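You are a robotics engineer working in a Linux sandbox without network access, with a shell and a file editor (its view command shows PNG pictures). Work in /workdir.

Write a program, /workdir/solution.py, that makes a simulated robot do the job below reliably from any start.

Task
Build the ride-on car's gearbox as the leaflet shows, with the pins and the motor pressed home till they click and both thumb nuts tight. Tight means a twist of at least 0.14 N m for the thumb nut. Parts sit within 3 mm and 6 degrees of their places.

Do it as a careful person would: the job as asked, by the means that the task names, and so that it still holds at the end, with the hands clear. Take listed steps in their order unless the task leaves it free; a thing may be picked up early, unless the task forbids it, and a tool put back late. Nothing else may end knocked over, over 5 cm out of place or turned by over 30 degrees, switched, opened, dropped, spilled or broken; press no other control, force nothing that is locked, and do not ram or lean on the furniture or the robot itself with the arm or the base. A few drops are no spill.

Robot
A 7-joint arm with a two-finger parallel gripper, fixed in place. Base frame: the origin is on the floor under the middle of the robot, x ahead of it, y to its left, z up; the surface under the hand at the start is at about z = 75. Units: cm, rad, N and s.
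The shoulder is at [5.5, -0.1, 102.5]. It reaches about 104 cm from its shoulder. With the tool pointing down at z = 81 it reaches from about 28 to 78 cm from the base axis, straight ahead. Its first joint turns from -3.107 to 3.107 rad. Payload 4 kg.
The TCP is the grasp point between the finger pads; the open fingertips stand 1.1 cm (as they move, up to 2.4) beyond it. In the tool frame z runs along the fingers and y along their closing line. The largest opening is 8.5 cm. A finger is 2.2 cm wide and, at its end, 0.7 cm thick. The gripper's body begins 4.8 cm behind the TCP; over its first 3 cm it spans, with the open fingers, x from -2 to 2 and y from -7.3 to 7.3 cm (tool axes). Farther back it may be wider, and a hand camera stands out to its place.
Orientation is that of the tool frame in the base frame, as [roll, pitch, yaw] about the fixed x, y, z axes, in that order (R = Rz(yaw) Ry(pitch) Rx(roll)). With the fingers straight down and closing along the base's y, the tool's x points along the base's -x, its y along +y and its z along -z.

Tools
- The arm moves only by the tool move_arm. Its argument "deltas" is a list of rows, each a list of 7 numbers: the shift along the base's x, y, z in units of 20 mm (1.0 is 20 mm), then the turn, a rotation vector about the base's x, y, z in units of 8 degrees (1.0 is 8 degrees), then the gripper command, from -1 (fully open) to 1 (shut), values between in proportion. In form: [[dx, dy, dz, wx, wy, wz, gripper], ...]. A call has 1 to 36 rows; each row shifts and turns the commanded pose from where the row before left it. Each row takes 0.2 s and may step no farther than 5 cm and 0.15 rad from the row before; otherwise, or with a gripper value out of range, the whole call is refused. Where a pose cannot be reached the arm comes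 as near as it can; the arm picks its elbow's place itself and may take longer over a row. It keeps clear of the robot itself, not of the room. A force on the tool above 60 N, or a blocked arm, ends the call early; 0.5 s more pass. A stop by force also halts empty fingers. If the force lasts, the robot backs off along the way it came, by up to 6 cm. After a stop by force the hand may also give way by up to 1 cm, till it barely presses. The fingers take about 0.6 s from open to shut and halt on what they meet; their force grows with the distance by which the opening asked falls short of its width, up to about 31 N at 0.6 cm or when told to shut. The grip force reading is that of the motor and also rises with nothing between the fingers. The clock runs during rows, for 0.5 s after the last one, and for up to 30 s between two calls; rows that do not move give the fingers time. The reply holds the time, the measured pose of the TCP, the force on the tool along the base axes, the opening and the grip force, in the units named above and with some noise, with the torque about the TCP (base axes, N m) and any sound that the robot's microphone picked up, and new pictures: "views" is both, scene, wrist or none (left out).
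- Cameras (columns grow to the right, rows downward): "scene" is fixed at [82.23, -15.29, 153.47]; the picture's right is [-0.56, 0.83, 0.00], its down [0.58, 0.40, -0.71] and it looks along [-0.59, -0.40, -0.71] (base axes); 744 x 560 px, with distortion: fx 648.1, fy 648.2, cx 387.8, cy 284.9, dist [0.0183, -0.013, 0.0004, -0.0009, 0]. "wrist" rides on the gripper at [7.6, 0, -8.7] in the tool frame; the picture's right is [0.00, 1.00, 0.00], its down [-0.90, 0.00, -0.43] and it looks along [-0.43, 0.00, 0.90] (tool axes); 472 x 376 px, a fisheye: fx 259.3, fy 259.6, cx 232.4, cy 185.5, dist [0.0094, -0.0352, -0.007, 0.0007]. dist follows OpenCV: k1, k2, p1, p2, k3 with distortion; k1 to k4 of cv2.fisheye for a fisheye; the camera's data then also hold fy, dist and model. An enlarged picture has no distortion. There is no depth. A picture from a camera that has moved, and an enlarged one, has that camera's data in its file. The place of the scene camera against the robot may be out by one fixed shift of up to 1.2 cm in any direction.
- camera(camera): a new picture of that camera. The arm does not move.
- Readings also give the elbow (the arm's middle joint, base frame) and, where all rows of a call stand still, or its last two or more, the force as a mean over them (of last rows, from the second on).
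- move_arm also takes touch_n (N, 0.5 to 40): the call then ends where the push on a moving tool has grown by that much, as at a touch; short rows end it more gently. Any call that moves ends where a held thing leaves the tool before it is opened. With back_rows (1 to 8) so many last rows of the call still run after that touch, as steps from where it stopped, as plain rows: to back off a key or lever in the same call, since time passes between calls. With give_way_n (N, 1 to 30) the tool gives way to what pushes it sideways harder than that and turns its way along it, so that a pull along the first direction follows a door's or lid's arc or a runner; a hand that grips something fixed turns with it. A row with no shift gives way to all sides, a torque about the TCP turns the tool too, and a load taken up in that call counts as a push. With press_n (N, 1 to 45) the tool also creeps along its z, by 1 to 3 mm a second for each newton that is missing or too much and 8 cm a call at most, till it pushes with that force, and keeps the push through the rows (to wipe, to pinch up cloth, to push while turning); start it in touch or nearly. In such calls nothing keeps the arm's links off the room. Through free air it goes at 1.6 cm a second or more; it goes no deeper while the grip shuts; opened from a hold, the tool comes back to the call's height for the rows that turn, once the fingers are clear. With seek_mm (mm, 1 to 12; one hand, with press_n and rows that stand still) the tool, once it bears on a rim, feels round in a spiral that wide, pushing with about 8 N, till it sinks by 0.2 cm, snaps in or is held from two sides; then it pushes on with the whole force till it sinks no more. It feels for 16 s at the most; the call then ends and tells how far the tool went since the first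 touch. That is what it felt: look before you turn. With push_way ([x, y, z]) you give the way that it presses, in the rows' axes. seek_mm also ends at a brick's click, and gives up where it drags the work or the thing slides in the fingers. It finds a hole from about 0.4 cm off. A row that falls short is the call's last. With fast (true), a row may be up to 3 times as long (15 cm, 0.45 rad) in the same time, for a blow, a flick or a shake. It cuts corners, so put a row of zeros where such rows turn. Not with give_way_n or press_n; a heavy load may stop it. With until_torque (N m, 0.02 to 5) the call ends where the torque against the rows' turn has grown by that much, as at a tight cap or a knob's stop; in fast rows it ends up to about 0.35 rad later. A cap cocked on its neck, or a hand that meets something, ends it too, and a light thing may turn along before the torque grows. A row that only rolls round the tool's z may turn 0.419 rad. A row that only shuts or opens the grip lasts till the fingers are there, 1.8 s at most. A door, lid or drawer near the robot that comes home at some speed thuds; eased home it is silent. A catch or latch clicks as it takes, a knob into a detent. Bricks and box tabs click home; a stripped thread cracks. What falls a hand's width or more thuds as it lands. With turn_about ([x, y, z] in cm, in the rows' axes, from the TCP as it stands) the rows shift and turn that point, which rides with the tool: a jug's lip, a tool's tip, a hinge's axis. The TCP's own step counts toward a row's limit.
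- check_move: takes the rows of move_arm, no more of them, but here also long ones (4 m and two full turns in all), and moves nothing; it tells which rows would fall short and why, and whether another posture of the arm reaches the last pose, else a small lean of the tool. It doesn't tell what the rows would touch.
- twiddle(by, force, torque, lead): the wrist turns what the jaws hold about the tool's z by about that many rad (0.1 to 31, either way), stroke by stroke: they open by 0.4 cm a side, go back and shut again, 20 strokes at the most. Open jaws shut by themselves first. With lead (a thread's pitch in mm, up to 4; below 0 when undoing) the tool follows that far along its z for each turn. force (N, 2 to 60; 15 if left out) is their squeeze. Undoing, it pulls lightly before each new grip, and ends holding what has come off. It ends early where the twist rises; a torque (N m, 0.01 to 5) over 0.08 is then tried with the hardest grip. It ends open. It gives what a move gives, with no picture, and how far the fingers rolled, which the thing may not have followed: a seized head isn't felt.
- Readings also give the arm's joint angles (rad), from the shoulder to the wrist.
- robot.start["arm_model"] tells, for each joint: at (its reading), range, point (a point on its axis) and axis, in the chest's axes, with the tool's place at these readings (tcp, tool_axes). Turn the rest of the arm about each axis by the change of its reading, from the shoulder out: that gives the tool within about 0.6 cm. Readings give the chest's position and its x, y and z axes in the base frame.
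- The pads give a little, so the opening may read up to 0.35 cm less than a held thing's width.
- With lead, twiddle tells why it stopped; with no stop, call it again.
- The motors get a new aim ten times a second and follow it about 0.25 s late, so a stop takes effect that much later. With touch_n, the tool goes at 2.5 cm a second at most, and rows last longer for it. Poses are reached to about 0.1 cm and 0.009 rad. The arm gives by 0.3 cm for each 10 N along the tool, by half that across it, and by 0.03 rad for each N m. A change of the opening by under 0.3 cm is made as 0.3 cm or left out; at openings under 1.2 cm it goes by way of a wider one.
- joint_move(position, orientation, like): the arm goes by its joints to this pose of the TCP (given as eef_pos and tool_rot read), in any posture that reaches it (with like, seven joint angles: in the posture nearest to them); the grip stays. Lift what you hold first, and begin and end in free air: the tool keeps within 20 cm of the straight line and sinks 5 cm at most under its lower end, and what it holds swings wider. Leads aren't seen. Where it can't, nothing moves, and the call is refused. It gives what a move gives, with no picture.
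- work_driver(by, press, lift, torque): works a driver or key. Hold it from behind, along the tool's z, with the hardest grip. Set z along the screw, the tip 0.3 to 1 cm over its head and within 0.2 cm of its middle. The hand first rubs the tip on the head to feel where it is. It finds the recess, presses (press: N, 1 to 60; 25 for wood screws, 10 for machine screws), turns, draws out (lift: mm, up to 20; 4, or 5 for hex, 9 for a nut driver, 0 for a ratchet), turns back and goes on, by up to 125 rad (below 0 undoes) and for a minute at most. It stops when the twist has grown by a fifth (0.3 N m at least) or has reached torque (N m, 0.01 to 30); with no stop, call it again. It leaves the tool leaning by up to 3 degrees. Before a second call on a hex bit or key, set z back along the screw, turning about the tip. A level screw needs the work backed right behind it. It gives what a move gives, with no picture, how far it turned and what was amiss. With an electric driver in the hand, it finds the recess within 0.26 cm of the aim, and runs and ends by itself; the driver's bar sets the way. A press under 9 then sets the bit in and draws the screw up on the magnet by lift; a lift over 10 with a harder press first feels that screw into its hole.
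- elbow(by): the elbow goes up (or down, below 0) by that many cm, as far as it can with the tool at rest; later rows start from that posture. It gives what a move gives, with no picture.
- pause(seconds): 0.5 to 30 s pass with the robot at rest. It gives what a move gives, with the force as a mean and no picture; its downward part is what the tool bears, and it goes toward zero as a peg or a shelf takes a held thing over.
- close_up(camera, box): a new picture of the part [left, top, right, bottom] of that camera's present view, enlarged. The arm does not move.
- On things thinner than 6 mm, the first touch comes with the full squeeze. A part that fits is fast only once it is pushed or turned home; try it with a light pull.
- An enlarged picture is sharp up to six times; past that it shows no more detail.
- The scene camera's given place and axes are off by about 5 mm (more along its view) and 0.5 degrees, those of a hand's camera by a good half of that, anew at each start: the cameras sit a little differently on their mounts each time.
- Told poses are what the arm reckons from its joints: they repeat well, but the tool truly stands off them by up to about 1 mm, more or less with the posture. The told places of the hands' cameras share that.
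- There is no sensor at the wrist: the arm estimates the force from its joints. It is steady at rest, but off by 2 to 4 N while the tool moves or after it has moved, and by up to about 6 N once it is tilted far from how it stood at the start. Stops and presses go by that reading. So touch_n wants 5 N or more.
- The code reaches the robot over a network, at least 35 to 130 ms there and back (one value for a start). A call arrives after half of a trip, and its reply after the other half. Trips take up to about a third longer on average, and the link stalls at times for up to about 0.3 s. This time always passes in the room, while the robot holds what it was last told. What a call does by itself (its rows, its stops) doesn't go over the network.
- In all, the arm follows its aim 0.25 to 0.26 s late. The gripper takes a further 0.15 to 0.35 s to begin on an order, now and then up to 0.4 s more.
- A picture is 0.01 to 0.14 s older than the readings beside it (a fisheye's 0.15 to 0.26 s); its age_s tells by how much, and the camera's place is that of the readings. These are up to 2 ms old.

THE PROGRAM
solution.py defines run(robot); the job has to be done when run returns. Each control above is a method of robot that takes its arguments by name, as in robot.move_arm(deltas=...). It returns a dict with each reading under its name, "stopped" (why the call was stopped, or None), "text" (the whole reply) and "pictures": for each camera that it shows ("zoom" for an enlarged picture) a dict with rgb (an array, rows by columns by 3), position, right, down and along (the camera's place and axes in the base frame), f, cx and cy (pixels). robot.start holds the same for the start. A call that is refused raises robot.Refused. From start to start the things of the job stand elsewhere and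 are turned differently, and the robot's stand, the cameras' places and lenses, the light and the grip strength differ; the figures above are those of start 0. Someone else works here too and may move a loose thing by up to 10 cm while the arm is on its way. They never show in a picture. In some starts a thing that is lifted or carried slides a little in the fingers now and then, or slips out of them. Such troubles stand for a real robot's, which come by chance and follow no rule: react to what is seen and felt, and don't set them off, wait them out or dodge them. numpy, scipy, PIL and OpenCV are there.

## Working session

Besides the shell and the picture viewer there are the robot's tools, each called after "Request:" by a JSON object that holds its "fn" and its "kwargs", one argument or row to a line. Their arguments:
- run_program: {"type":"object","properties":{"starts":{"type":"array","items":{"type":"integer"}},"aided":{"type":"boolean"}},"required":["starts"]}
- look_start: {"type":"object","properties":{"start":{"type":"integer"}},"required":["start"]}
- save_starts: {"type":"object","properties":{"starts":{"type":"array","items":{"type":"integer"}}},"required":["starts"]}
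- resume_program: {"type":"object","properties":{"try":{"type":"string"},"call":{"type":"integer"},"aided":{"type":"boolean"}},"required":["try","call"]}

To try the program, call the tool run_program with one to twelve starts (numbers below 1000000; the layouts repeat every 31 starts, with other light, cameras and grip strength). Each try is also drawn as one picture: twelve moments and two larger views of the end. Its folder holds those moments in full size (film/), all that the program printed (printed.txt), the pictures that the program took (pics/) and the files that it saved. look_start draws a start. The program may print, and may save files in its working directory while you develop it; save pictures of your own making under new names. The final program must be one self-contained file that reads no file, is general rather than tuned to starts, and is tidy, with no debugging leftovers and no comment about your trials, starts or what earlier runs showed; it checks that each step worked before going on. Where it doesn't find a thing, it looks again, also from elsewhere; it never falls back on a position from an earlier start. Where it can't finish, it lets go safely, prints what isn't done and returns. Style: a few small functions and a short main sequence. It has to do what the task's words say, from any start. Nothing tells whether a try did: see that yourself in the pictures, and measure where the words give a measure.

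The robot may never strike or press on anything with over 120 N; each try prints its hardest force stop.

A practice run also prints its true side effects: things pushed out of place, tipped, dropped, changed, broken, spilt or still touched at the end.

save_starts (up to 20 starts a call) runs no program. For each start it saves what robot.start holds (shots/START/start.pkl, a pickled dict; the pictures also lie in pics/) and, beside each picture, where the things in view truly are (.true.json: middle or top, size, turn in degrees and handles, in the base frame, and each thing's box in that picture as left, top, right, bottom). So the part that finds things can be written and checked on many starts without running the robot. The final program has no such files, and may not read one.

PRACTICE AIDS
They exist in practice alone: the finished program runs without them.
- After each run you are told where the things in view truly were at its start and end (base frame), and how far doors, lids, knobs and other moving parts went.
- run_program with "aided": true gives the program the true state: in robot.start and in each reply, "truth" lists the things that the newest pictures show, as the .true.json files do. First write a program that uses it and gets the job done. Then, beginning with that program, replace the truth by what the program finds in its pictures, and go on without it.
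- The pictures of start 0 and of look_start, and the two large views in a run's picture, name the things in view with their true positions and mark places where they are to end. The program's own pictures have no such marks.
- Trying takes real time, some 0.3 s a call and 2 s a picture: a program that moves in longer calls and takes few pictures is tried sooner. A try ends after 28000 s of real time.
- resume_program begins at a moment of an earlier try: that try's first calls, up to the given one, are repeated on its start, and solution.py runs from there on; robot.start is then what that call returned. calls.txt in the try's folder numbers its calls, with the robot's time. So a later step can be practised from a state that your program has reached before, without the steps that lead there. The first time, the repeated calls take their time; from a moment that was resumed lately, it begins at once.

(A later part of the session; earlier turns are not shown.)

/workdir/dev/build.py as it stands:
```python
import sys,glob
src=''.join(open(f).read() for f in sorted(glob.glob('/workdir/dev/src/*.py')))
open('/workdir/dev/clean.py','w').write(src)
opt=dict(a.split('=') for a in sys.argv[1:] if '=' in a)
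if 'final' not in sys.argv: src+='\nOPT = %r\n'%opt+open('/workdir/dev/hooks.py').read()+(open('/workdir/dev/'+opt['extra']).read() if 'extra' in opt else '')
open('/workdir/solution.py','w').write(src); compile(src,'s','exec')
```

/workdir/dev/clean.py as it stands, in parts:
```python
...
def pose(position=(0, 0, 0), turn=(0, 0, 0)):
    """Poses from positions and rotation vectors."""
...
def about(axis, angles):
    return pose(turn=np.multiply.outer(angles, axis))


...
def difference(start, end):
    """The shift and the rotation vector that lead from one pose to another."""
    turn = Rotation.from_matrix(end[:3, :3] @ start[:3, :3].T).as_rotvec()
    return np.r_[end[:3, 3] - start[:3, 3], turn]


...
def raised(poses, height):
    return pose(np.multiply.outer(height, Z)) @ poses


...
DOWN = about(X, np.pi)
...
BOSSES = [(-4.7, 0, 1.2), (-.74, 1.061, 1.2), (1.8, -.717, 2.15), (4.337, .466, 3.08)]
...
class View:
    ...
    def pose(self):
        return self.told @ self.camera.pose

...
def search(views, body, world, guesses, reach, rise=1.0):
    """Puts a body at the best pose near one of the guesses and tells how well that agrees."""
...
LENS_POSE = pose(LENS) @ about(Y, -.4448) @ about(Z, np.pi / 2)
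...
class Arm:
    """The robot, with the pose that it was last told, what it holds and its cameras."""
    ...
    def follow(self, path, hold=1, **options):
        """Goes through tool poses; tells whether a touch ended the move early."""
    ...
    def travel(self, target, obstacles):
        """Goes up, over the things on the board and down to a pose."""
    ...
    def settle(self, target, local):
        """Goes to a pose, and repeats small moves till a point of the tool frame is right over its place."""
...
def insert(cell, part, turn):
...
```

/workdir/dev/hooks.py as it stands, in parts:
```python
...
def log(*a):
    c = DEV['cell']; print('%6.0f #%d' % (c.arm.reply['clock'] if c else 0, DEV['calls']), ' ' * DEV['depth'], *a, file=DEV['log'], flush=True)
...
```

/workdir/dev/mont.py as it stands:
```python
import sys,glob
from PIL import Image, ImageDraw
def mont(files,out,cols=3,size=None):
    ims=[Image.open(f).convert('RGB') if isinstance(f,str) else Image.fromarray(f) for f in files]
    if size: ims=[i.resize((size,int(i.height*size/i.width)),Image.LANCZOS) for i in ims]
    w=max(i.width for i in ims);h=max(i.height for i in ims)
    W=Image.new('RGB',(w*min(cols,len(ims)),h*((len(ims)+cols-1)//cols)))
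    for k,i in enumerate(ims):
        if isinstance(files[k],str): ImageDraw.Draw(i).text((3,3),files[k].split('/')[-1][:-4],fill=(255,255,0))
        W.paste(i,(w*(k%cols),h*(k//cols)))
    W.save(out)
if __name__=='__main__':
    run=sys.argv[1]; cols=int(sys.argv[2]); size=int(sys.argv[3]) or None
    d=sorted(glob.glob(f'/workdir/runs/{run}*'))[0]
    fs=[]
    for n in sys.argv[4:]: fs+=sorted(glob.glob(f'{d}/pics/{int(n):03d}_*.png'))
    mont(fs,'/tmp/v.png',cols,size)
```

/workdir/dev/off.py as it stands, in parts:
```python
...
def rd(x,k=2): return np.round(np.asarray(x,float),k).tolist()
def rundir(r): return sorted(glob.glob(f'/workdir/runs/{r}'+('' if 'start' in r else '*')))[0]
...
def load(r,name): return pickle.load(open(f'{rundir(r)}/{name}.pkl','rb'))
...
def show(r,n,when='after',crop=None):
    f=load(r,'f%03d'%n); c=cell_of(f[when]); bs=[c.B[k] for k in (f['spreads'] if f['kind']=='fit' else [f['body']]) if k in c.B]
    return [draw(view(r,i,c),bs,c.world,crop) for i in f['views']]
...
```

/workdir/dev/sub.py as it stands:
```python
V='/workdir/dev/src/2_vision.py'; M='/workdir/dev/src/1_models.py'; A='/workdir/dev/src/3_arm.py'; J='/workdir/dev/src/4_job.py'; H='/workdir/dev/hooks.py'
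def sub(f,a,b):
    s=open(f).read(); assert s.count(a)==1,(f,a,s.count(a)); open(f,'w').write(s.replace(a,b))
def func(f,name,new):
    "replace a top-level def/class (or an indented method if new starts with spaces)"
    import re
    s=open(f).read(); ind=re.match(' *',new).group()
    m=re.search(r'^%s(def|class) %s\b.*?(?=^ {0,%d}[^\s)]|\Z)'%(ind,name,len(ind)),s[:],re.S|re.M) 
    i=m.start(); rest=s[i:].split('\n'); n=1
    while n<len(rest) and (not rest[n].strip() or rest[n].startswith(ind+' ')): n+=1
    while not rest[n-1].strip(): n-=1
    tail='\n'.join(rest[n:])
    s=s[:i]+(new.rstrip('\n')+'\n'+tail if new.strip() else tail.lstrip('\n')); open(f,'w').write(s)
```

Request:
{"fn": "run_program", "kwargs": {
  "starts": [14]
}}

```text
start 14: the program ran to its end; ended at 209 s after 161 calls; force stops 0; side effects: none; picture: runs/014_start14/film.png
truly, at the start (base frame, cm): output gear middle [4.0, -57.6, 77.4], turned 93.0 degrees; blue gear middle [33.4, -34.9, 77.7], turned 148.0 degrees; orange gear middle [-0.3, -43.3, 77.7], turned 63.0 degrees; green gear middle [17.0, -57.4, 77.6], turned -75.0 degrees; gearbox cover middle [47.2, -59.3, 78.8], turned -9.0 degrees; steel pin middle [58.2, -39.3, 79.0], turned 180.0 degrees; steel pin middle [54.8, -39.3, 79.0], turned 180.0 degrees; steel pin middle [51.4, -39.3, 79.0], turned 180.0 degrees; steel pin middle [48.0, -39.3, 79.0], turned 180.0 degrees; thumb nut middle [63.8, -43.4, 77.0], turned -102.0 degrees; thumb nut middle [34.6, -54.0, 77.0], turned -15.0 degrees; drive motor middle [11.4, -37.9, 79.7], turned 108.0 degrees; gearbox case middle [31.9, -45.5, 79.9], turned 180.0 degrees; gearbox job board middle [32.0, -45.5, 77.1], turned 180.0 degrees
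truly, at the end (base frame, cm): output gear middle [4.0, -57.6, 77.4], turned 93.0 degrees; blue gear middle [33.4, -34.9, 77.7], turned 148.0 degrees; orange gear middle [-0.3, -43.3, 77.7], turned 63.0 degrees; green gear middle [17.0, -57.4, 77.6], turned -75.0 degrees; gearbox cover middle [47.2, -59.3, 78.8], turned -9.0 degrees; steel pin middle [27.5, -46.0, 80.2], turned -168.0 degrees; steel pin middle [31.0, -46.9, 76.9], turned -122.0 degrees; steel pin middle [32.6, -46.6, 79.3], turned -179.0 degrees; steel pin middle [36.5, -45.5, 79.3], turned -179.0 degrees; thumb nut middle [63.8, -43.4, 77.0], turned -102.0 degrees; thumb nut middle [34.6, -54.0, 77.0], turned -15.0 degrees; drive motor middle [11.4, -37.9, 79.7], turned 108.0 degrees; gearbox case middle [31.8, -45.5, 79.9], turned -180.0 degrees; gearbox job board middle [32.0, -45.5, 77.1], turned 180.0 degrees; toy gearbox leaflet middle [15.0, -73.0, 88.3], turned 180.0 degrees; test button middle [42.0, -70.0, 77.0], slid to -0.0 (shut 0.0, open 0.3)
truly, parts that move: test button slides from 0 (shut) to 3 (open) mm: -0 at the start, -0 to -0 on the way, -0 at the end
```

```bash
cd /workdir && cat runs/014*/log.txt | sed 's/  */ /g'
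```

```text
pin 1
 aim 1.05 tip [ 0. -0.01 1.1 ] lag 0.05 F [0.4, 2.2, -0.6] 
 aim 0.90 tip [ 0. -0. 0.93] lag 0.03 F [1.7, 0.8, 0.0] 
 aim 0.75 tip [-0.01 0.01 0.86] lag 0.11 F [1.1, 0.7, 1.1] 
 aim 0.60 tip [-0.01 0.01 0.79] lag 0.19 F [0.2, 2.0, 2.2] 
 aim 0.45 tip [0. 0.03 0.72] lag 0.27 F [-0.3, 3.5, 3.1] 
 aim 0.30 tip [-0.01 -0. 0.4 ] lag 0.10 F [-2.0, 2.7, 1.7] 
 aim 0.15 tip [-0.02 0.02 0.28] lag 0.13 F [-2.2, 2.0, 1.6] 
 aim -0.00 tip [-0.01 0.04 0.17] lag 0.17 F [-0.2, 2.8, 3.0] 
 aim -0.15 tip [-0.03 0.04 0.08] lag 0.23 F [-0.2, 3.2, 5.0] 
 aim -0.30 tip [-0.04 0.04 0.03] lag 0.33 F [-0.1, 3.5, 6.7] 
 aim -0.10 tip [-0.04 0.05 0.03] lag 0.13 F [0.7, 2.4, 2.7] 
 aim 0.10 tip [-0.02 0.04 0.06] lag -0.04 F [1.2, 1.5, -0.7] 
 aim 0.30 tip [0. 0.05 0.3 ] lag 0.00 F [1.5, 0.8, 0.8] 
 aim 0.50 tip [ 0. -0.04 0.46] lag -0.04 F [1.0, 3.7, -1.3] 
 aim 0.30 tip [ 0.01 -0.02 0.36] lag 0.06 F [0.6, 3.8, 0.0] 
 aim 0.10 tip [-0.02 -0.03 0.12] lag 0.02 F [0.4, 1.7, -0.9] 
 aim -0.10 tip [-0.02 -0.01 0.09] lag 0.19 F [-0.4, 1.5, 3.2] 
 aim -0.30 tip [-0.02 0.01 0.09] lag 0.39 F [-0.8, 2.3, 5.6] 
 aim -0.45 tip [-0.02 0.03 0.02] lag 0.47 F [-1.6, 2.4, 8.4] 
 aim -0.60 tip [-0.04 0.06 -0.03] lag 0.57 F [-2.2, 2.4, 9.5] 
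 aim -0.75 tip [-0.05 0.07 -0.08] lag 0.67 F [-2.4, 1.8, 9.3] 
 aim -0.90 tip [-0.05 0.08 -0.11] lag 0.79 F [-2.7, 2.1, 11.3] 
 aim -1.05 tip [-0.05 0.09 -0.52] lag 0.53 F [-1.4, 3.1, 7.7] 
 aim -1.20 tip [-0.06 0.08 -0.62] lag 0.58 F [-0.8, 2.7, 7.2] 
 aim -1.35 tip [-0.06 0.07 -0.85] lag 0.50 F [-0.9, 2.2, 8.0] CLICK
pin 2
 aim 1.05 tip [ 0.01 -0.01 1.08] lag 0.03 F [0.7, 1.7, -0.2] 
 aim 0.90 tip [-0.01 -0.03 0.94] lag 0.04 F [0.6, 2.3, -0.5] 
 aim 0.75 tip [-0. -0.02 0.75] lag 0.00 F [0.3, 2.0, 0.5] 
 aim 0.60 tip [0.01 0.01 0.66] lag 0.06 F [0.6, 0.9, 0.7] 
 aim 0.45 tip [-0. -0.02 0.48] lag 0.03 F [0.2, 3.0, -0.3] 
 aim 0.30 tip [-0. -0. 0.4] lag 0.10 F [0.6, 2.7, 1.2] 
 aim 0.15 tip [-0. -0. 0.36] lag 0.21 F [1.2, 3.8, 3.8] 
 aim -0.00 tip [ 0.02 -0.01 0.27] lag 0.27 F [0.6, 4.0, 5.1] 
 aim -0.15 tip [-0.01 -0.01 -0.05] lag 0.10 F [1.0, 1.6, 2.3] 
 aim -0.30 tip [-0. 0.01 -0.17] lag 0.13 F [-1.2, 2.7, 3.0] 
 aim -0.10 tip [ 0.01 -0.02 -0.15] lag -0.05 F [-1.7, 2.2, -2.0] 
 aim 0.10 tip [ 0. -0.03 0.07] lag -0.03 F [0.8, 4.1, -1.3] 
 aim 0.30 tip [-0.03 -0.05 0.27] lag -0.03 F [1.4, 2.8, -3.3] 
 aim 0.50 tip [-0.01 -0.04 0.46] lag -0.04 F [1.0, 1.9, -3.8] 
 aim 0.30 tip [ 0.02 -0.04 0.36] lag 0.06 F [1.5, 4.1, -2.6] 
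 aim 0.10 tip [ 0.03 -0.01 0.09] lag -0.01 F [2.5, 3.3, -1.0] 
 aim -0.10 tip [ 0.01 0. -0.14] lag -0.04 F [0.9, 1.6, -1.5] 
 aim -0.30 tip [ 0.01 0.03 -0.18] lag 0.12 F [0.2, 1.7, 1.0] 
 aim -0.45 tip [ 0.02 0.03 -0.27] lag 0.18 F [0.5, 2.3, 1.4] 
 aim -0.60 tip [ 0.01 0.03 -0.31] lag 0.29 F [0.0, 2.5, 3.0] 
 aim -0.75 tip [ 0. 0.02 -0.39] lag 0.36 F [-0.6, 2.8, 4.4] 
 aim -0.90 tip [-0.02 0.05 -0.44] lag 0.46 F [-0.6, 4.4, 6.5] 
 aim -1.05 tip [-0.05 0.07 -0.47] lag 0.58 F [0.1, 5.3, 8.5] 
 aim -1.20 tip [-0.05 0.07 -0.52] lag 0.68 F [0.2, 5.8, 10.5] 
 aim -1.35 tip [-0.05 0.11 -0.85] lag 0.50 F [-0.9, 4.1, 8.2] CLICK
pin 3
 aim 1.05 tip [0.22 0.01 1.08] lag 0.03 F [2.0, 2.0, 0.0] 
 aim 0.90 tip [ 0.19 -0.02 0.96] lag 0.06 F [1.5, 0.8, -1.0] 
 aim 0.75 tip [ 0.2 -0.03 0.75] lag 0.00 F [-0.6, 1.3, 0.3] 
 aim 0.60 tip [ 0.21 -0. 0.67] lag 0.07 F [-0.7, 0.9, -0.2] 
 aim 0.45 tip [ 0.21 -0.02 0.47] lag 0.02 F [-0.7, 1.9, -1.0] 
 aim 0.30 tip [ 0.19 -0.02 0.39] lag 0.09 F [1.4, 2.6, -1.7] 
 aim 0.15 tip [ 0.19 -0.04 0.14] lag -0.01 F [0.0, 3.7, -1.5] 
 aim -0.00 tip [ 0.2 -0.01 0.04] lag 0.04 F [0.4, 2.6, -0.2] 
 aim -0.15 tip [ 0.19 0.02 -0.01] lag 0.14 F [-0.8, 2.9, 1.9] 
 aim -0.30 tip [ 0.19 0.01 -0.01] lag 0.29 F [-1.2, 3.6, 3.3] 
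 aim -0.30 tip [ 0.19 0.02 -0.01] lag 0.29 F [-1.1, 3.6, 3.3] 
 aim -0.30 tip [ 0.18 0.03 -0.01] lag 0.29 F [-2.0, 3.2, 5.0] 
 aim -0.30 tip [ 0.14 0.03 -0.02] lag 0.28 F [-2.7, 2.9, 5.7] 
 aim -0.30 tip [ 0.13 0.03 -0.02] lag 0.28 F [-2.3, 2.9, 5.6] 
 aim -0.30 tip [ 0.09 0.05 -0.03] lag 0.27 F [-2.5, 3.5, 5.9] 
 aim -0.45 tip [ 0.01 0.11 -0.03] lag 0.42 F [-2.2, 4.1, 7.0] 
 aim -0.60 tip [-0.01 0.12 -0.03] lag 0.57 F [-2.2, 4.3, 8.6] 
 aim -0.75 tip [-0.06 0.21 -0.05] lag 0.70 F [-3.3, 3.0, 10.6] 
 aim -0.90 tip [-0.14 0.28 -0.07] lag 0.83 F [-2.3, 2.8, 12.3] 
 aim -1.05 tip [-0.19 0.32 -0.08] lag 0.97 F [-1.4, 0.8, 15.0] 
 aim -1.20 tip [-0.23 0.36 -0.11] lag 1.09 F [-2.6, 1.2, 15.2] 
 aim -1.35 tip [-0.34 0.45 -0.2 ] lag 1.15 F [0.0, 0.7, 16.2] 
pin 4
 aim 1.05 tip [-0.04 0.02 1.13] lag 0.08 F [1.6, 1.7, 0.4] 
 aim 0.90 tip [-0.01 0.01 0.98] lag 0.08 F [0.4, 2.1, 2.0] 
 aim 0.75 tip [-0.01 -0. 0.78] lag 0.03 F [0.2, 2.4, -0.7] 
 aim 0.60 tip [-0.03 -0. 0.67] lag 0.07 F [-0.5, 2.3, 0.2] 
 aim 0.45 tip [-0.03 -0. 0.49] lag 0.04 F [1.8, 3.2, -1.0] 
 aim 0.30 tip [-0.02 -0.01 0.38] lag 0.08 F [2.0, 1.8, -0.4] 
 aim 0.15 tip [-0.03 0.03 0.16] lag 0.01 F [1.3, 1.5, -1.1] 
 aim -0.00 tip [-0.02 0.02 0.07] lag 0.07 F [2.1, 3.2, -0.1] 
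 aim -0.15 tip [-0.01 -0. -0.09] lag 0.06 F [-1.4, 3.0, 0.6] 
 aim -0.30 tip [-0.01 -0.01 -0.23] lag 0.07 F [-0.5, 2.4, -1.5] 
 aim -0.45 tip [ 0.01 0. -0.46] lag -0.01 F [-0.7, 3.3, -1.1] 
 aim -0.60 tip [-0. 0. -0.53] lag 0.07 F [-1.6, 1.7, -1.8] 
 aim -0.75 tip [-0.01 0.01 -0.65] lag 0.10 F [-0.1, 2.1, -1.3] 
 aim -0.90 tip [-0.01 0.02 -0.73] lag 0.17 F [-0.9, 2.5, 2.0] 
 aim -1.05 tip [-0.01 0.02 -0.74] lag 0.31 F [-1.1, 2.7, 3.3] 
 aim -1.20 tip [-0.02 0.03 -0.75] lag 0.45 F [-1.7, 3.5, 6.7] 
 aim -1.35 tip [-0.04 0.04 -0.79] lag 0.56 F [-1.0, 4.2, 8.1] 
 aim -1.50 tip [-0.04 0.05 -0.8 ] lag 0.70 F [-0.3, 3.9, 9.7] 
 aim -1.65 tip [-0.1 0.1 -0.88] lag 0.76 F [-0.2, 3.8, 10.8] 
 aim -1.80 tip [-0.19 0.14 -1. ] lag 0.79 F [0.7, 3.4, 11.3] 
 aim -1.95 tip [-0.17 0.16 -1.05] lag 0.89 F [1.2, 3.6, 13.2] 
 aim -2.10 tip [-0.22 0.18 -1.18] lag 0.91 F [1.1, 4.1, 13.7] 
 aim -2.25 tip [-0.25 0.19 -1.22] lag 1.02 F [0.4, 5.0, 15.8] 
 aim -2.40 tip [-0.28 0.2 -1.31] lag 1.08 F [0.7, 5.2, 17.5] 
 aim -2.55 tip [-0.29 0.21 -1.43] lag 1.11 F [1.3, 6.3, 16.5] 
```

```bash
cd /workdir && ls runs/014*/pics | grep png | tr '\n' ' '; python3 dev/mont.py 014 4 380 $(ls runs/014*/pics | grep zoom.png | cut -c1-3 | sed 's/^0*//') ; cat > dev/x_pin2.py <<'E'

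def run(robot):
    arm = Arm(robot); out = open('log.txt', 'w'); C = pose((31.87, -45.5, 76.4)) @ about(Z, np.pi)
    def P(*a): print(*a, file=out, flush=True)
    for n, h0 in [(0, 0), (1, 0), (0, 10)]:
        G = about(Z, np.pi - .8) @ pose((0, 0, 5.9)) @ DOWN
        arm.opening = .47; b = BOSSES[n]
        at = lambda h: C @ pose((b[0], b[1], b[2] + h + h0)) @ G
        arm.travel(at(1.4), []); arm.settle(at(1.2), (0, 0, 5.9)); L = []
        for _ in range(18):
            arm.follow([raised(arm.aim, -.15)]); L.append('%.2f/%.1f' % (arm.tool[2, 3] - arm.aim[2, 3], arm.reply['force'][2]))
        P(n, h0, ' '.join(L))
E
python3 dev/build.py extra=x_pin2.py
```

```text
000_scene.png 000_wrist.png 026_zoom.png 032_zoom.png 046_zoom.png 074_zoom.png 080_zoom.png 094_zoom.png 137_zoom.png 145_zoom.png 170_zoom.png 187_zoom.png 
```

View /tmp/v.png

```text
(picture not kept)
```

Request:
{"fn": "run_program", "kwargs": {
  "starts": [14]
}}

```text
start 14: the program ran to its end; ended at 83 s after 69 calls; force stops 0; side effects: none; picture: runs/015_start14/film.png
truly, at the start (base frame, cm): output gear middle [4.0, -57.6, 77.4], turned 93.0 degrees; blue gear middle [33.4, -34.9, 77.7], turned 148.0 degrees; orange gear middle [-0.3, -43.3, 77.7], turned 63.0 degrees; green gear middle [17.0, -57.4, 77.6], turned -75.0 degrees; gearbox cover middle [47.2, -59.3, 78.8], turned -9.0 degrees; steel pin middle [58.2, -39.3, 79.0], turned 180.0 degrees; steel pin middle [54.8, -39.3, 79.0], turned 180.0 degrees; steel pin middle [51.4, -39.3, 79.0], turned 180.0 degrees; steel pin middle [48.0, -39.3, 79.0], turned 180.0 degrees; thumb nut middle [63.8, -43.4, 77.0], turned -102.0 degrees; thumb nut middle [34.6, -54.0, 77.0], turned -15.0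 degrees; drive motor middle [11.4, -37.9, 79.7], turned 108.0 degrees; gearbox case middle [31.9, -45.5, 79.9], turned 180.0 degrees; gearbox job board middle [32.0, -45.5, 77.1], turned 180.0 degrees
truly, at the end (base frame, cm): output gear middle [4.0, -57.6, 77.4], turned 93.0 degrees; blue gear middle [33.4, -34.9, 77.7], turned 148.0 degrees; orange gear middle [-0.3, -43.3, 77.7], turned 63.0 degrees; green gear middle [17.0, -57.4, 77.6], turned -75.0 degrees; gearbox cover middle [47.2, -59.3, 78.8], turned -9.0 degrees; steel pin middle [58.2, -39.3, 79.0], turned 180.0 degrees; steel pin middle [54.8, -39.3, 79.0], turned 180.0 degrees; steel pin middle [51.4, -39.3, 79.0], turned 180.0 degrees; steel pin middle [48.0, -39.3, 79.0], turned 180.0 degrees; thumb nut middle [63.8, -43.4, 77.0], turned -102.0 degrees; thumb nut middle [34.6, -54.0, 77.0], turned -15.0 degrees; drive motor middle [11.4, -37.9, 79.7], turned 108.0 degrees; gearbox case middle [31.9, -45.5, 79.9], turned 180.0 degrees; gearbox job board middle [32.0, -45.5, 77.1], turned 180.0 degrees; test button middle [42.0, -70.0, 77.0], slid to -0.0 (shut 0.0, open 0.3); tester spring middle [44.5, -72.6, 77.5], slid to -0.0 (shut 0.0, open 0.3)
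truly, parts that move: test button slides from 0 (shut) to 3 (open) mm: -0 at the start, -0 to -0 on the way, -0 at the end; tester spring slides from 0 (shut) to 3 (open) mm: -0 at the start, -0 to -0 on the way, -0 at the end
```

```bash
cd /workdir && cat runs/015*/log.txt
```

```text
0 0 0.05/0.4 0.00/-1.4 0.05/-2.0 -0.01/-2.6 0.05/-0.5 -0.01/0.8 0.06/-0.5 -0.01/-1.1 0.05/-1.4 -0.01/-0.2 0.04/0.3 -0.03/-2.4 0.05/-2.2 -0.03/-1.7 0.03/-0.7 -0.05/0.0 0.00/0.8 -0.02/0.7
1 0 0.04/-1.3 -0.01/-0.1 0.03/1.9 -0.05/0.9 0.01/0.3 -0.04/-1.0 0.03/-0.2 0.04/0.7 -0.01/-0.1 -0.04/-2.0 0.01/-0.4 0.05/-0.8 0.01/-0.8 0.05/-1.0 0.00/-1.4 -0.03/-0.4 0.00/0.8 0.05/-0.3
0 10 0.03/-1.1 0.03/-0.6 -0.03/-0.3 0.04/-0.6 0.01/1.2 -0.01/0.6 0.03/-1.6 0.06/0.1 -0.04/-0.3 0.03/-0.3 -0.05/0.5 0.02/-1.3 0.04/-0.7 0.00/-0.2 0.04/-0.1 -0.03/-0.8 0.03/-0.7 -0.02/-2.0
```

```bash
cd /workdir
grep "search.*nut\|search.*output" runs/012_start14/log.txt | cut -c1-130; python3 - <<'E'
import sys; sys.path.insert(0,'dev')
from off import *
import re
r='012_start14'; ims=[]
for l in open(rundir(r)+'/log.txt'):
    m=re.search(r'search(\d+) (thumb nut 2|output gear).*score (\S+)',l)
    if m and float(m[3])>.9: ims+=show(r,int(m[1]),crop=4.5)
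mont(ims,'/tmp/v.png',4,330)
for s in range(20):
    st=pickle.load(open(f'shots/{s}/start.pkl','rb')); p=st['pictures']['wrist']
    T=pose(st['eef_pos'],Rotation.from_euler('xyz',st['tool_rot']).as_rotvec()); C=pose(p['position'],Rotation.from_matrix(np.c_[p['right'],p['down'],p['along']]).as_rotvec())
    print(rd(difference(LENS_POSE,inv(T)@C),2),round(p['f']),end='; ')
E
```

```text
    55 #21  search10 output gear [19, 17] score 1.41 [27.89, 12.1, 0.69] t172.1 y112.1 2.6s
    55 #21  search11 output gear [19, 17] score 0.38 [35.25, -4.43, 1.88] t136.2 y-18.4 2.4s
    55 #21  search12 output gear [19, 17] score 0.59 [28.6, -20.17, 1.36] t90.5 y-11.5 2.2s
    55 #21  search13 output gear [19] score 0.73 [40.77, -25.54, 3.18] t124.6 y90.8 1.3s
    55 #21  search14 output gear [19, 17] score 0.17 [19.64, 21.61, 3.07] t116.5 y57.9 1.7s
    55 #21  search24 thumb nut 1 [13, 15] score 1.54 [-32.05, -2.3, -0.15] t7.6 y27.6 6.0s
    55 #21  search25 thumb nut 1 [15, 17] score 1.58 [-3.13, 8.75, -0.1] t22.4 y-37.6 6.4s
    55 #21  search26 thumb nut 1 [15, 13] score 1.16 [-10.06, 24.27, -0.44] t117.9 y-91.2 6.9s
    55 #21  search27 thumb nut 1 [15, 17] score 1.52 [-10.27, 24.0, 0.16] t116.9 y-90.2 7.2s
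    55 #21  search28 thumb nut 1 [19, 17] score 0.12 [30.84, 24.69, -0.01] t120.0 y-77.0 2.5s
    55 #21  search29 thumb nut 2 [13, 15] score 1.54 [-32.05, -2.3, -0.15] t7.6 y27.6 7.0s
    55 #21  search30 thumb nut 2 [15, 17] score 1.41 [-3.1, 8.78, 0.21] t27.3 y-39.2 5.5s
    55 #21  search31 thumb nut 2 [15, 13] score 1.16 [-10.06, 24.27, -0.44] t117.9 y-91.2 6.6s
    55 #21  search32 thumb nut 2 [15, 17] score 1.52 [-10.27, 24.0, 0.16] t116.9 y-90.2 6.7s
    55 #21  search33 thumb nut 2 [19, 17] score 0.12 [30.84, 24.69, -0.01] t120.0 y-77.0 2.3s
[0.04, 0.0, 0.02, -0.0, -0.0, -0.0] 259; [0.03, 0.0, 0.03, 0.0, -0.0, -0.0] 259; [0.03, -0.02, 0.01, -0.0, -0.0, -0.0] 259; [0.05, -0.01, 0.02, -0.0, -0.0, -0.0] 259; [0.02, -0.0, 0.01, 0.0, -0.0, -0.0] 259; [0.04, 0.02, 0.03, -0.0, -0.0, -0.0] 259; [0.04, -0.01, 0.01, -0.0, -0.0, -0.0] 259; [0.03, 0.01, 0.01, 0.0, 0.0, 0.0] 259; [0.03, -0.01, 0.05, -0.0, 0.0, 0.0] 259; [0.03, 0.01, 0.02, 0.0, -0.0, -0.0] 259; [0.06, -0.02, 0.03, 0.0, -0.0, 0.0] 259; [0.04, 0.02, 0.02, -0.0, 0.0, 0.0] 259; [0.02, 0.04, 0.05, 0.0, -0.0, 0.0] 259; [0.02, 0.0, 0.02, 0.0, -0.0, -0.0] 259; [0.03, 0.03, 0.01, 0.0, 0.0, -0.0] 259; [0.04, -0.02, 0.04, -0.0, -0.0, 0.0] 259; [0.03, -0.01, 0.0, 0.0, 0.0, -0.0] 259; [0.01, -0.02, 0.06, -0.0, -0.0, -0.0] 259; [0.04, -0.0, 0.05, -0.0, -0.0, 0.0] 259; [0.0, 0.01, 0.04, 0.0, 0.0, -0.0] 259; 
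```

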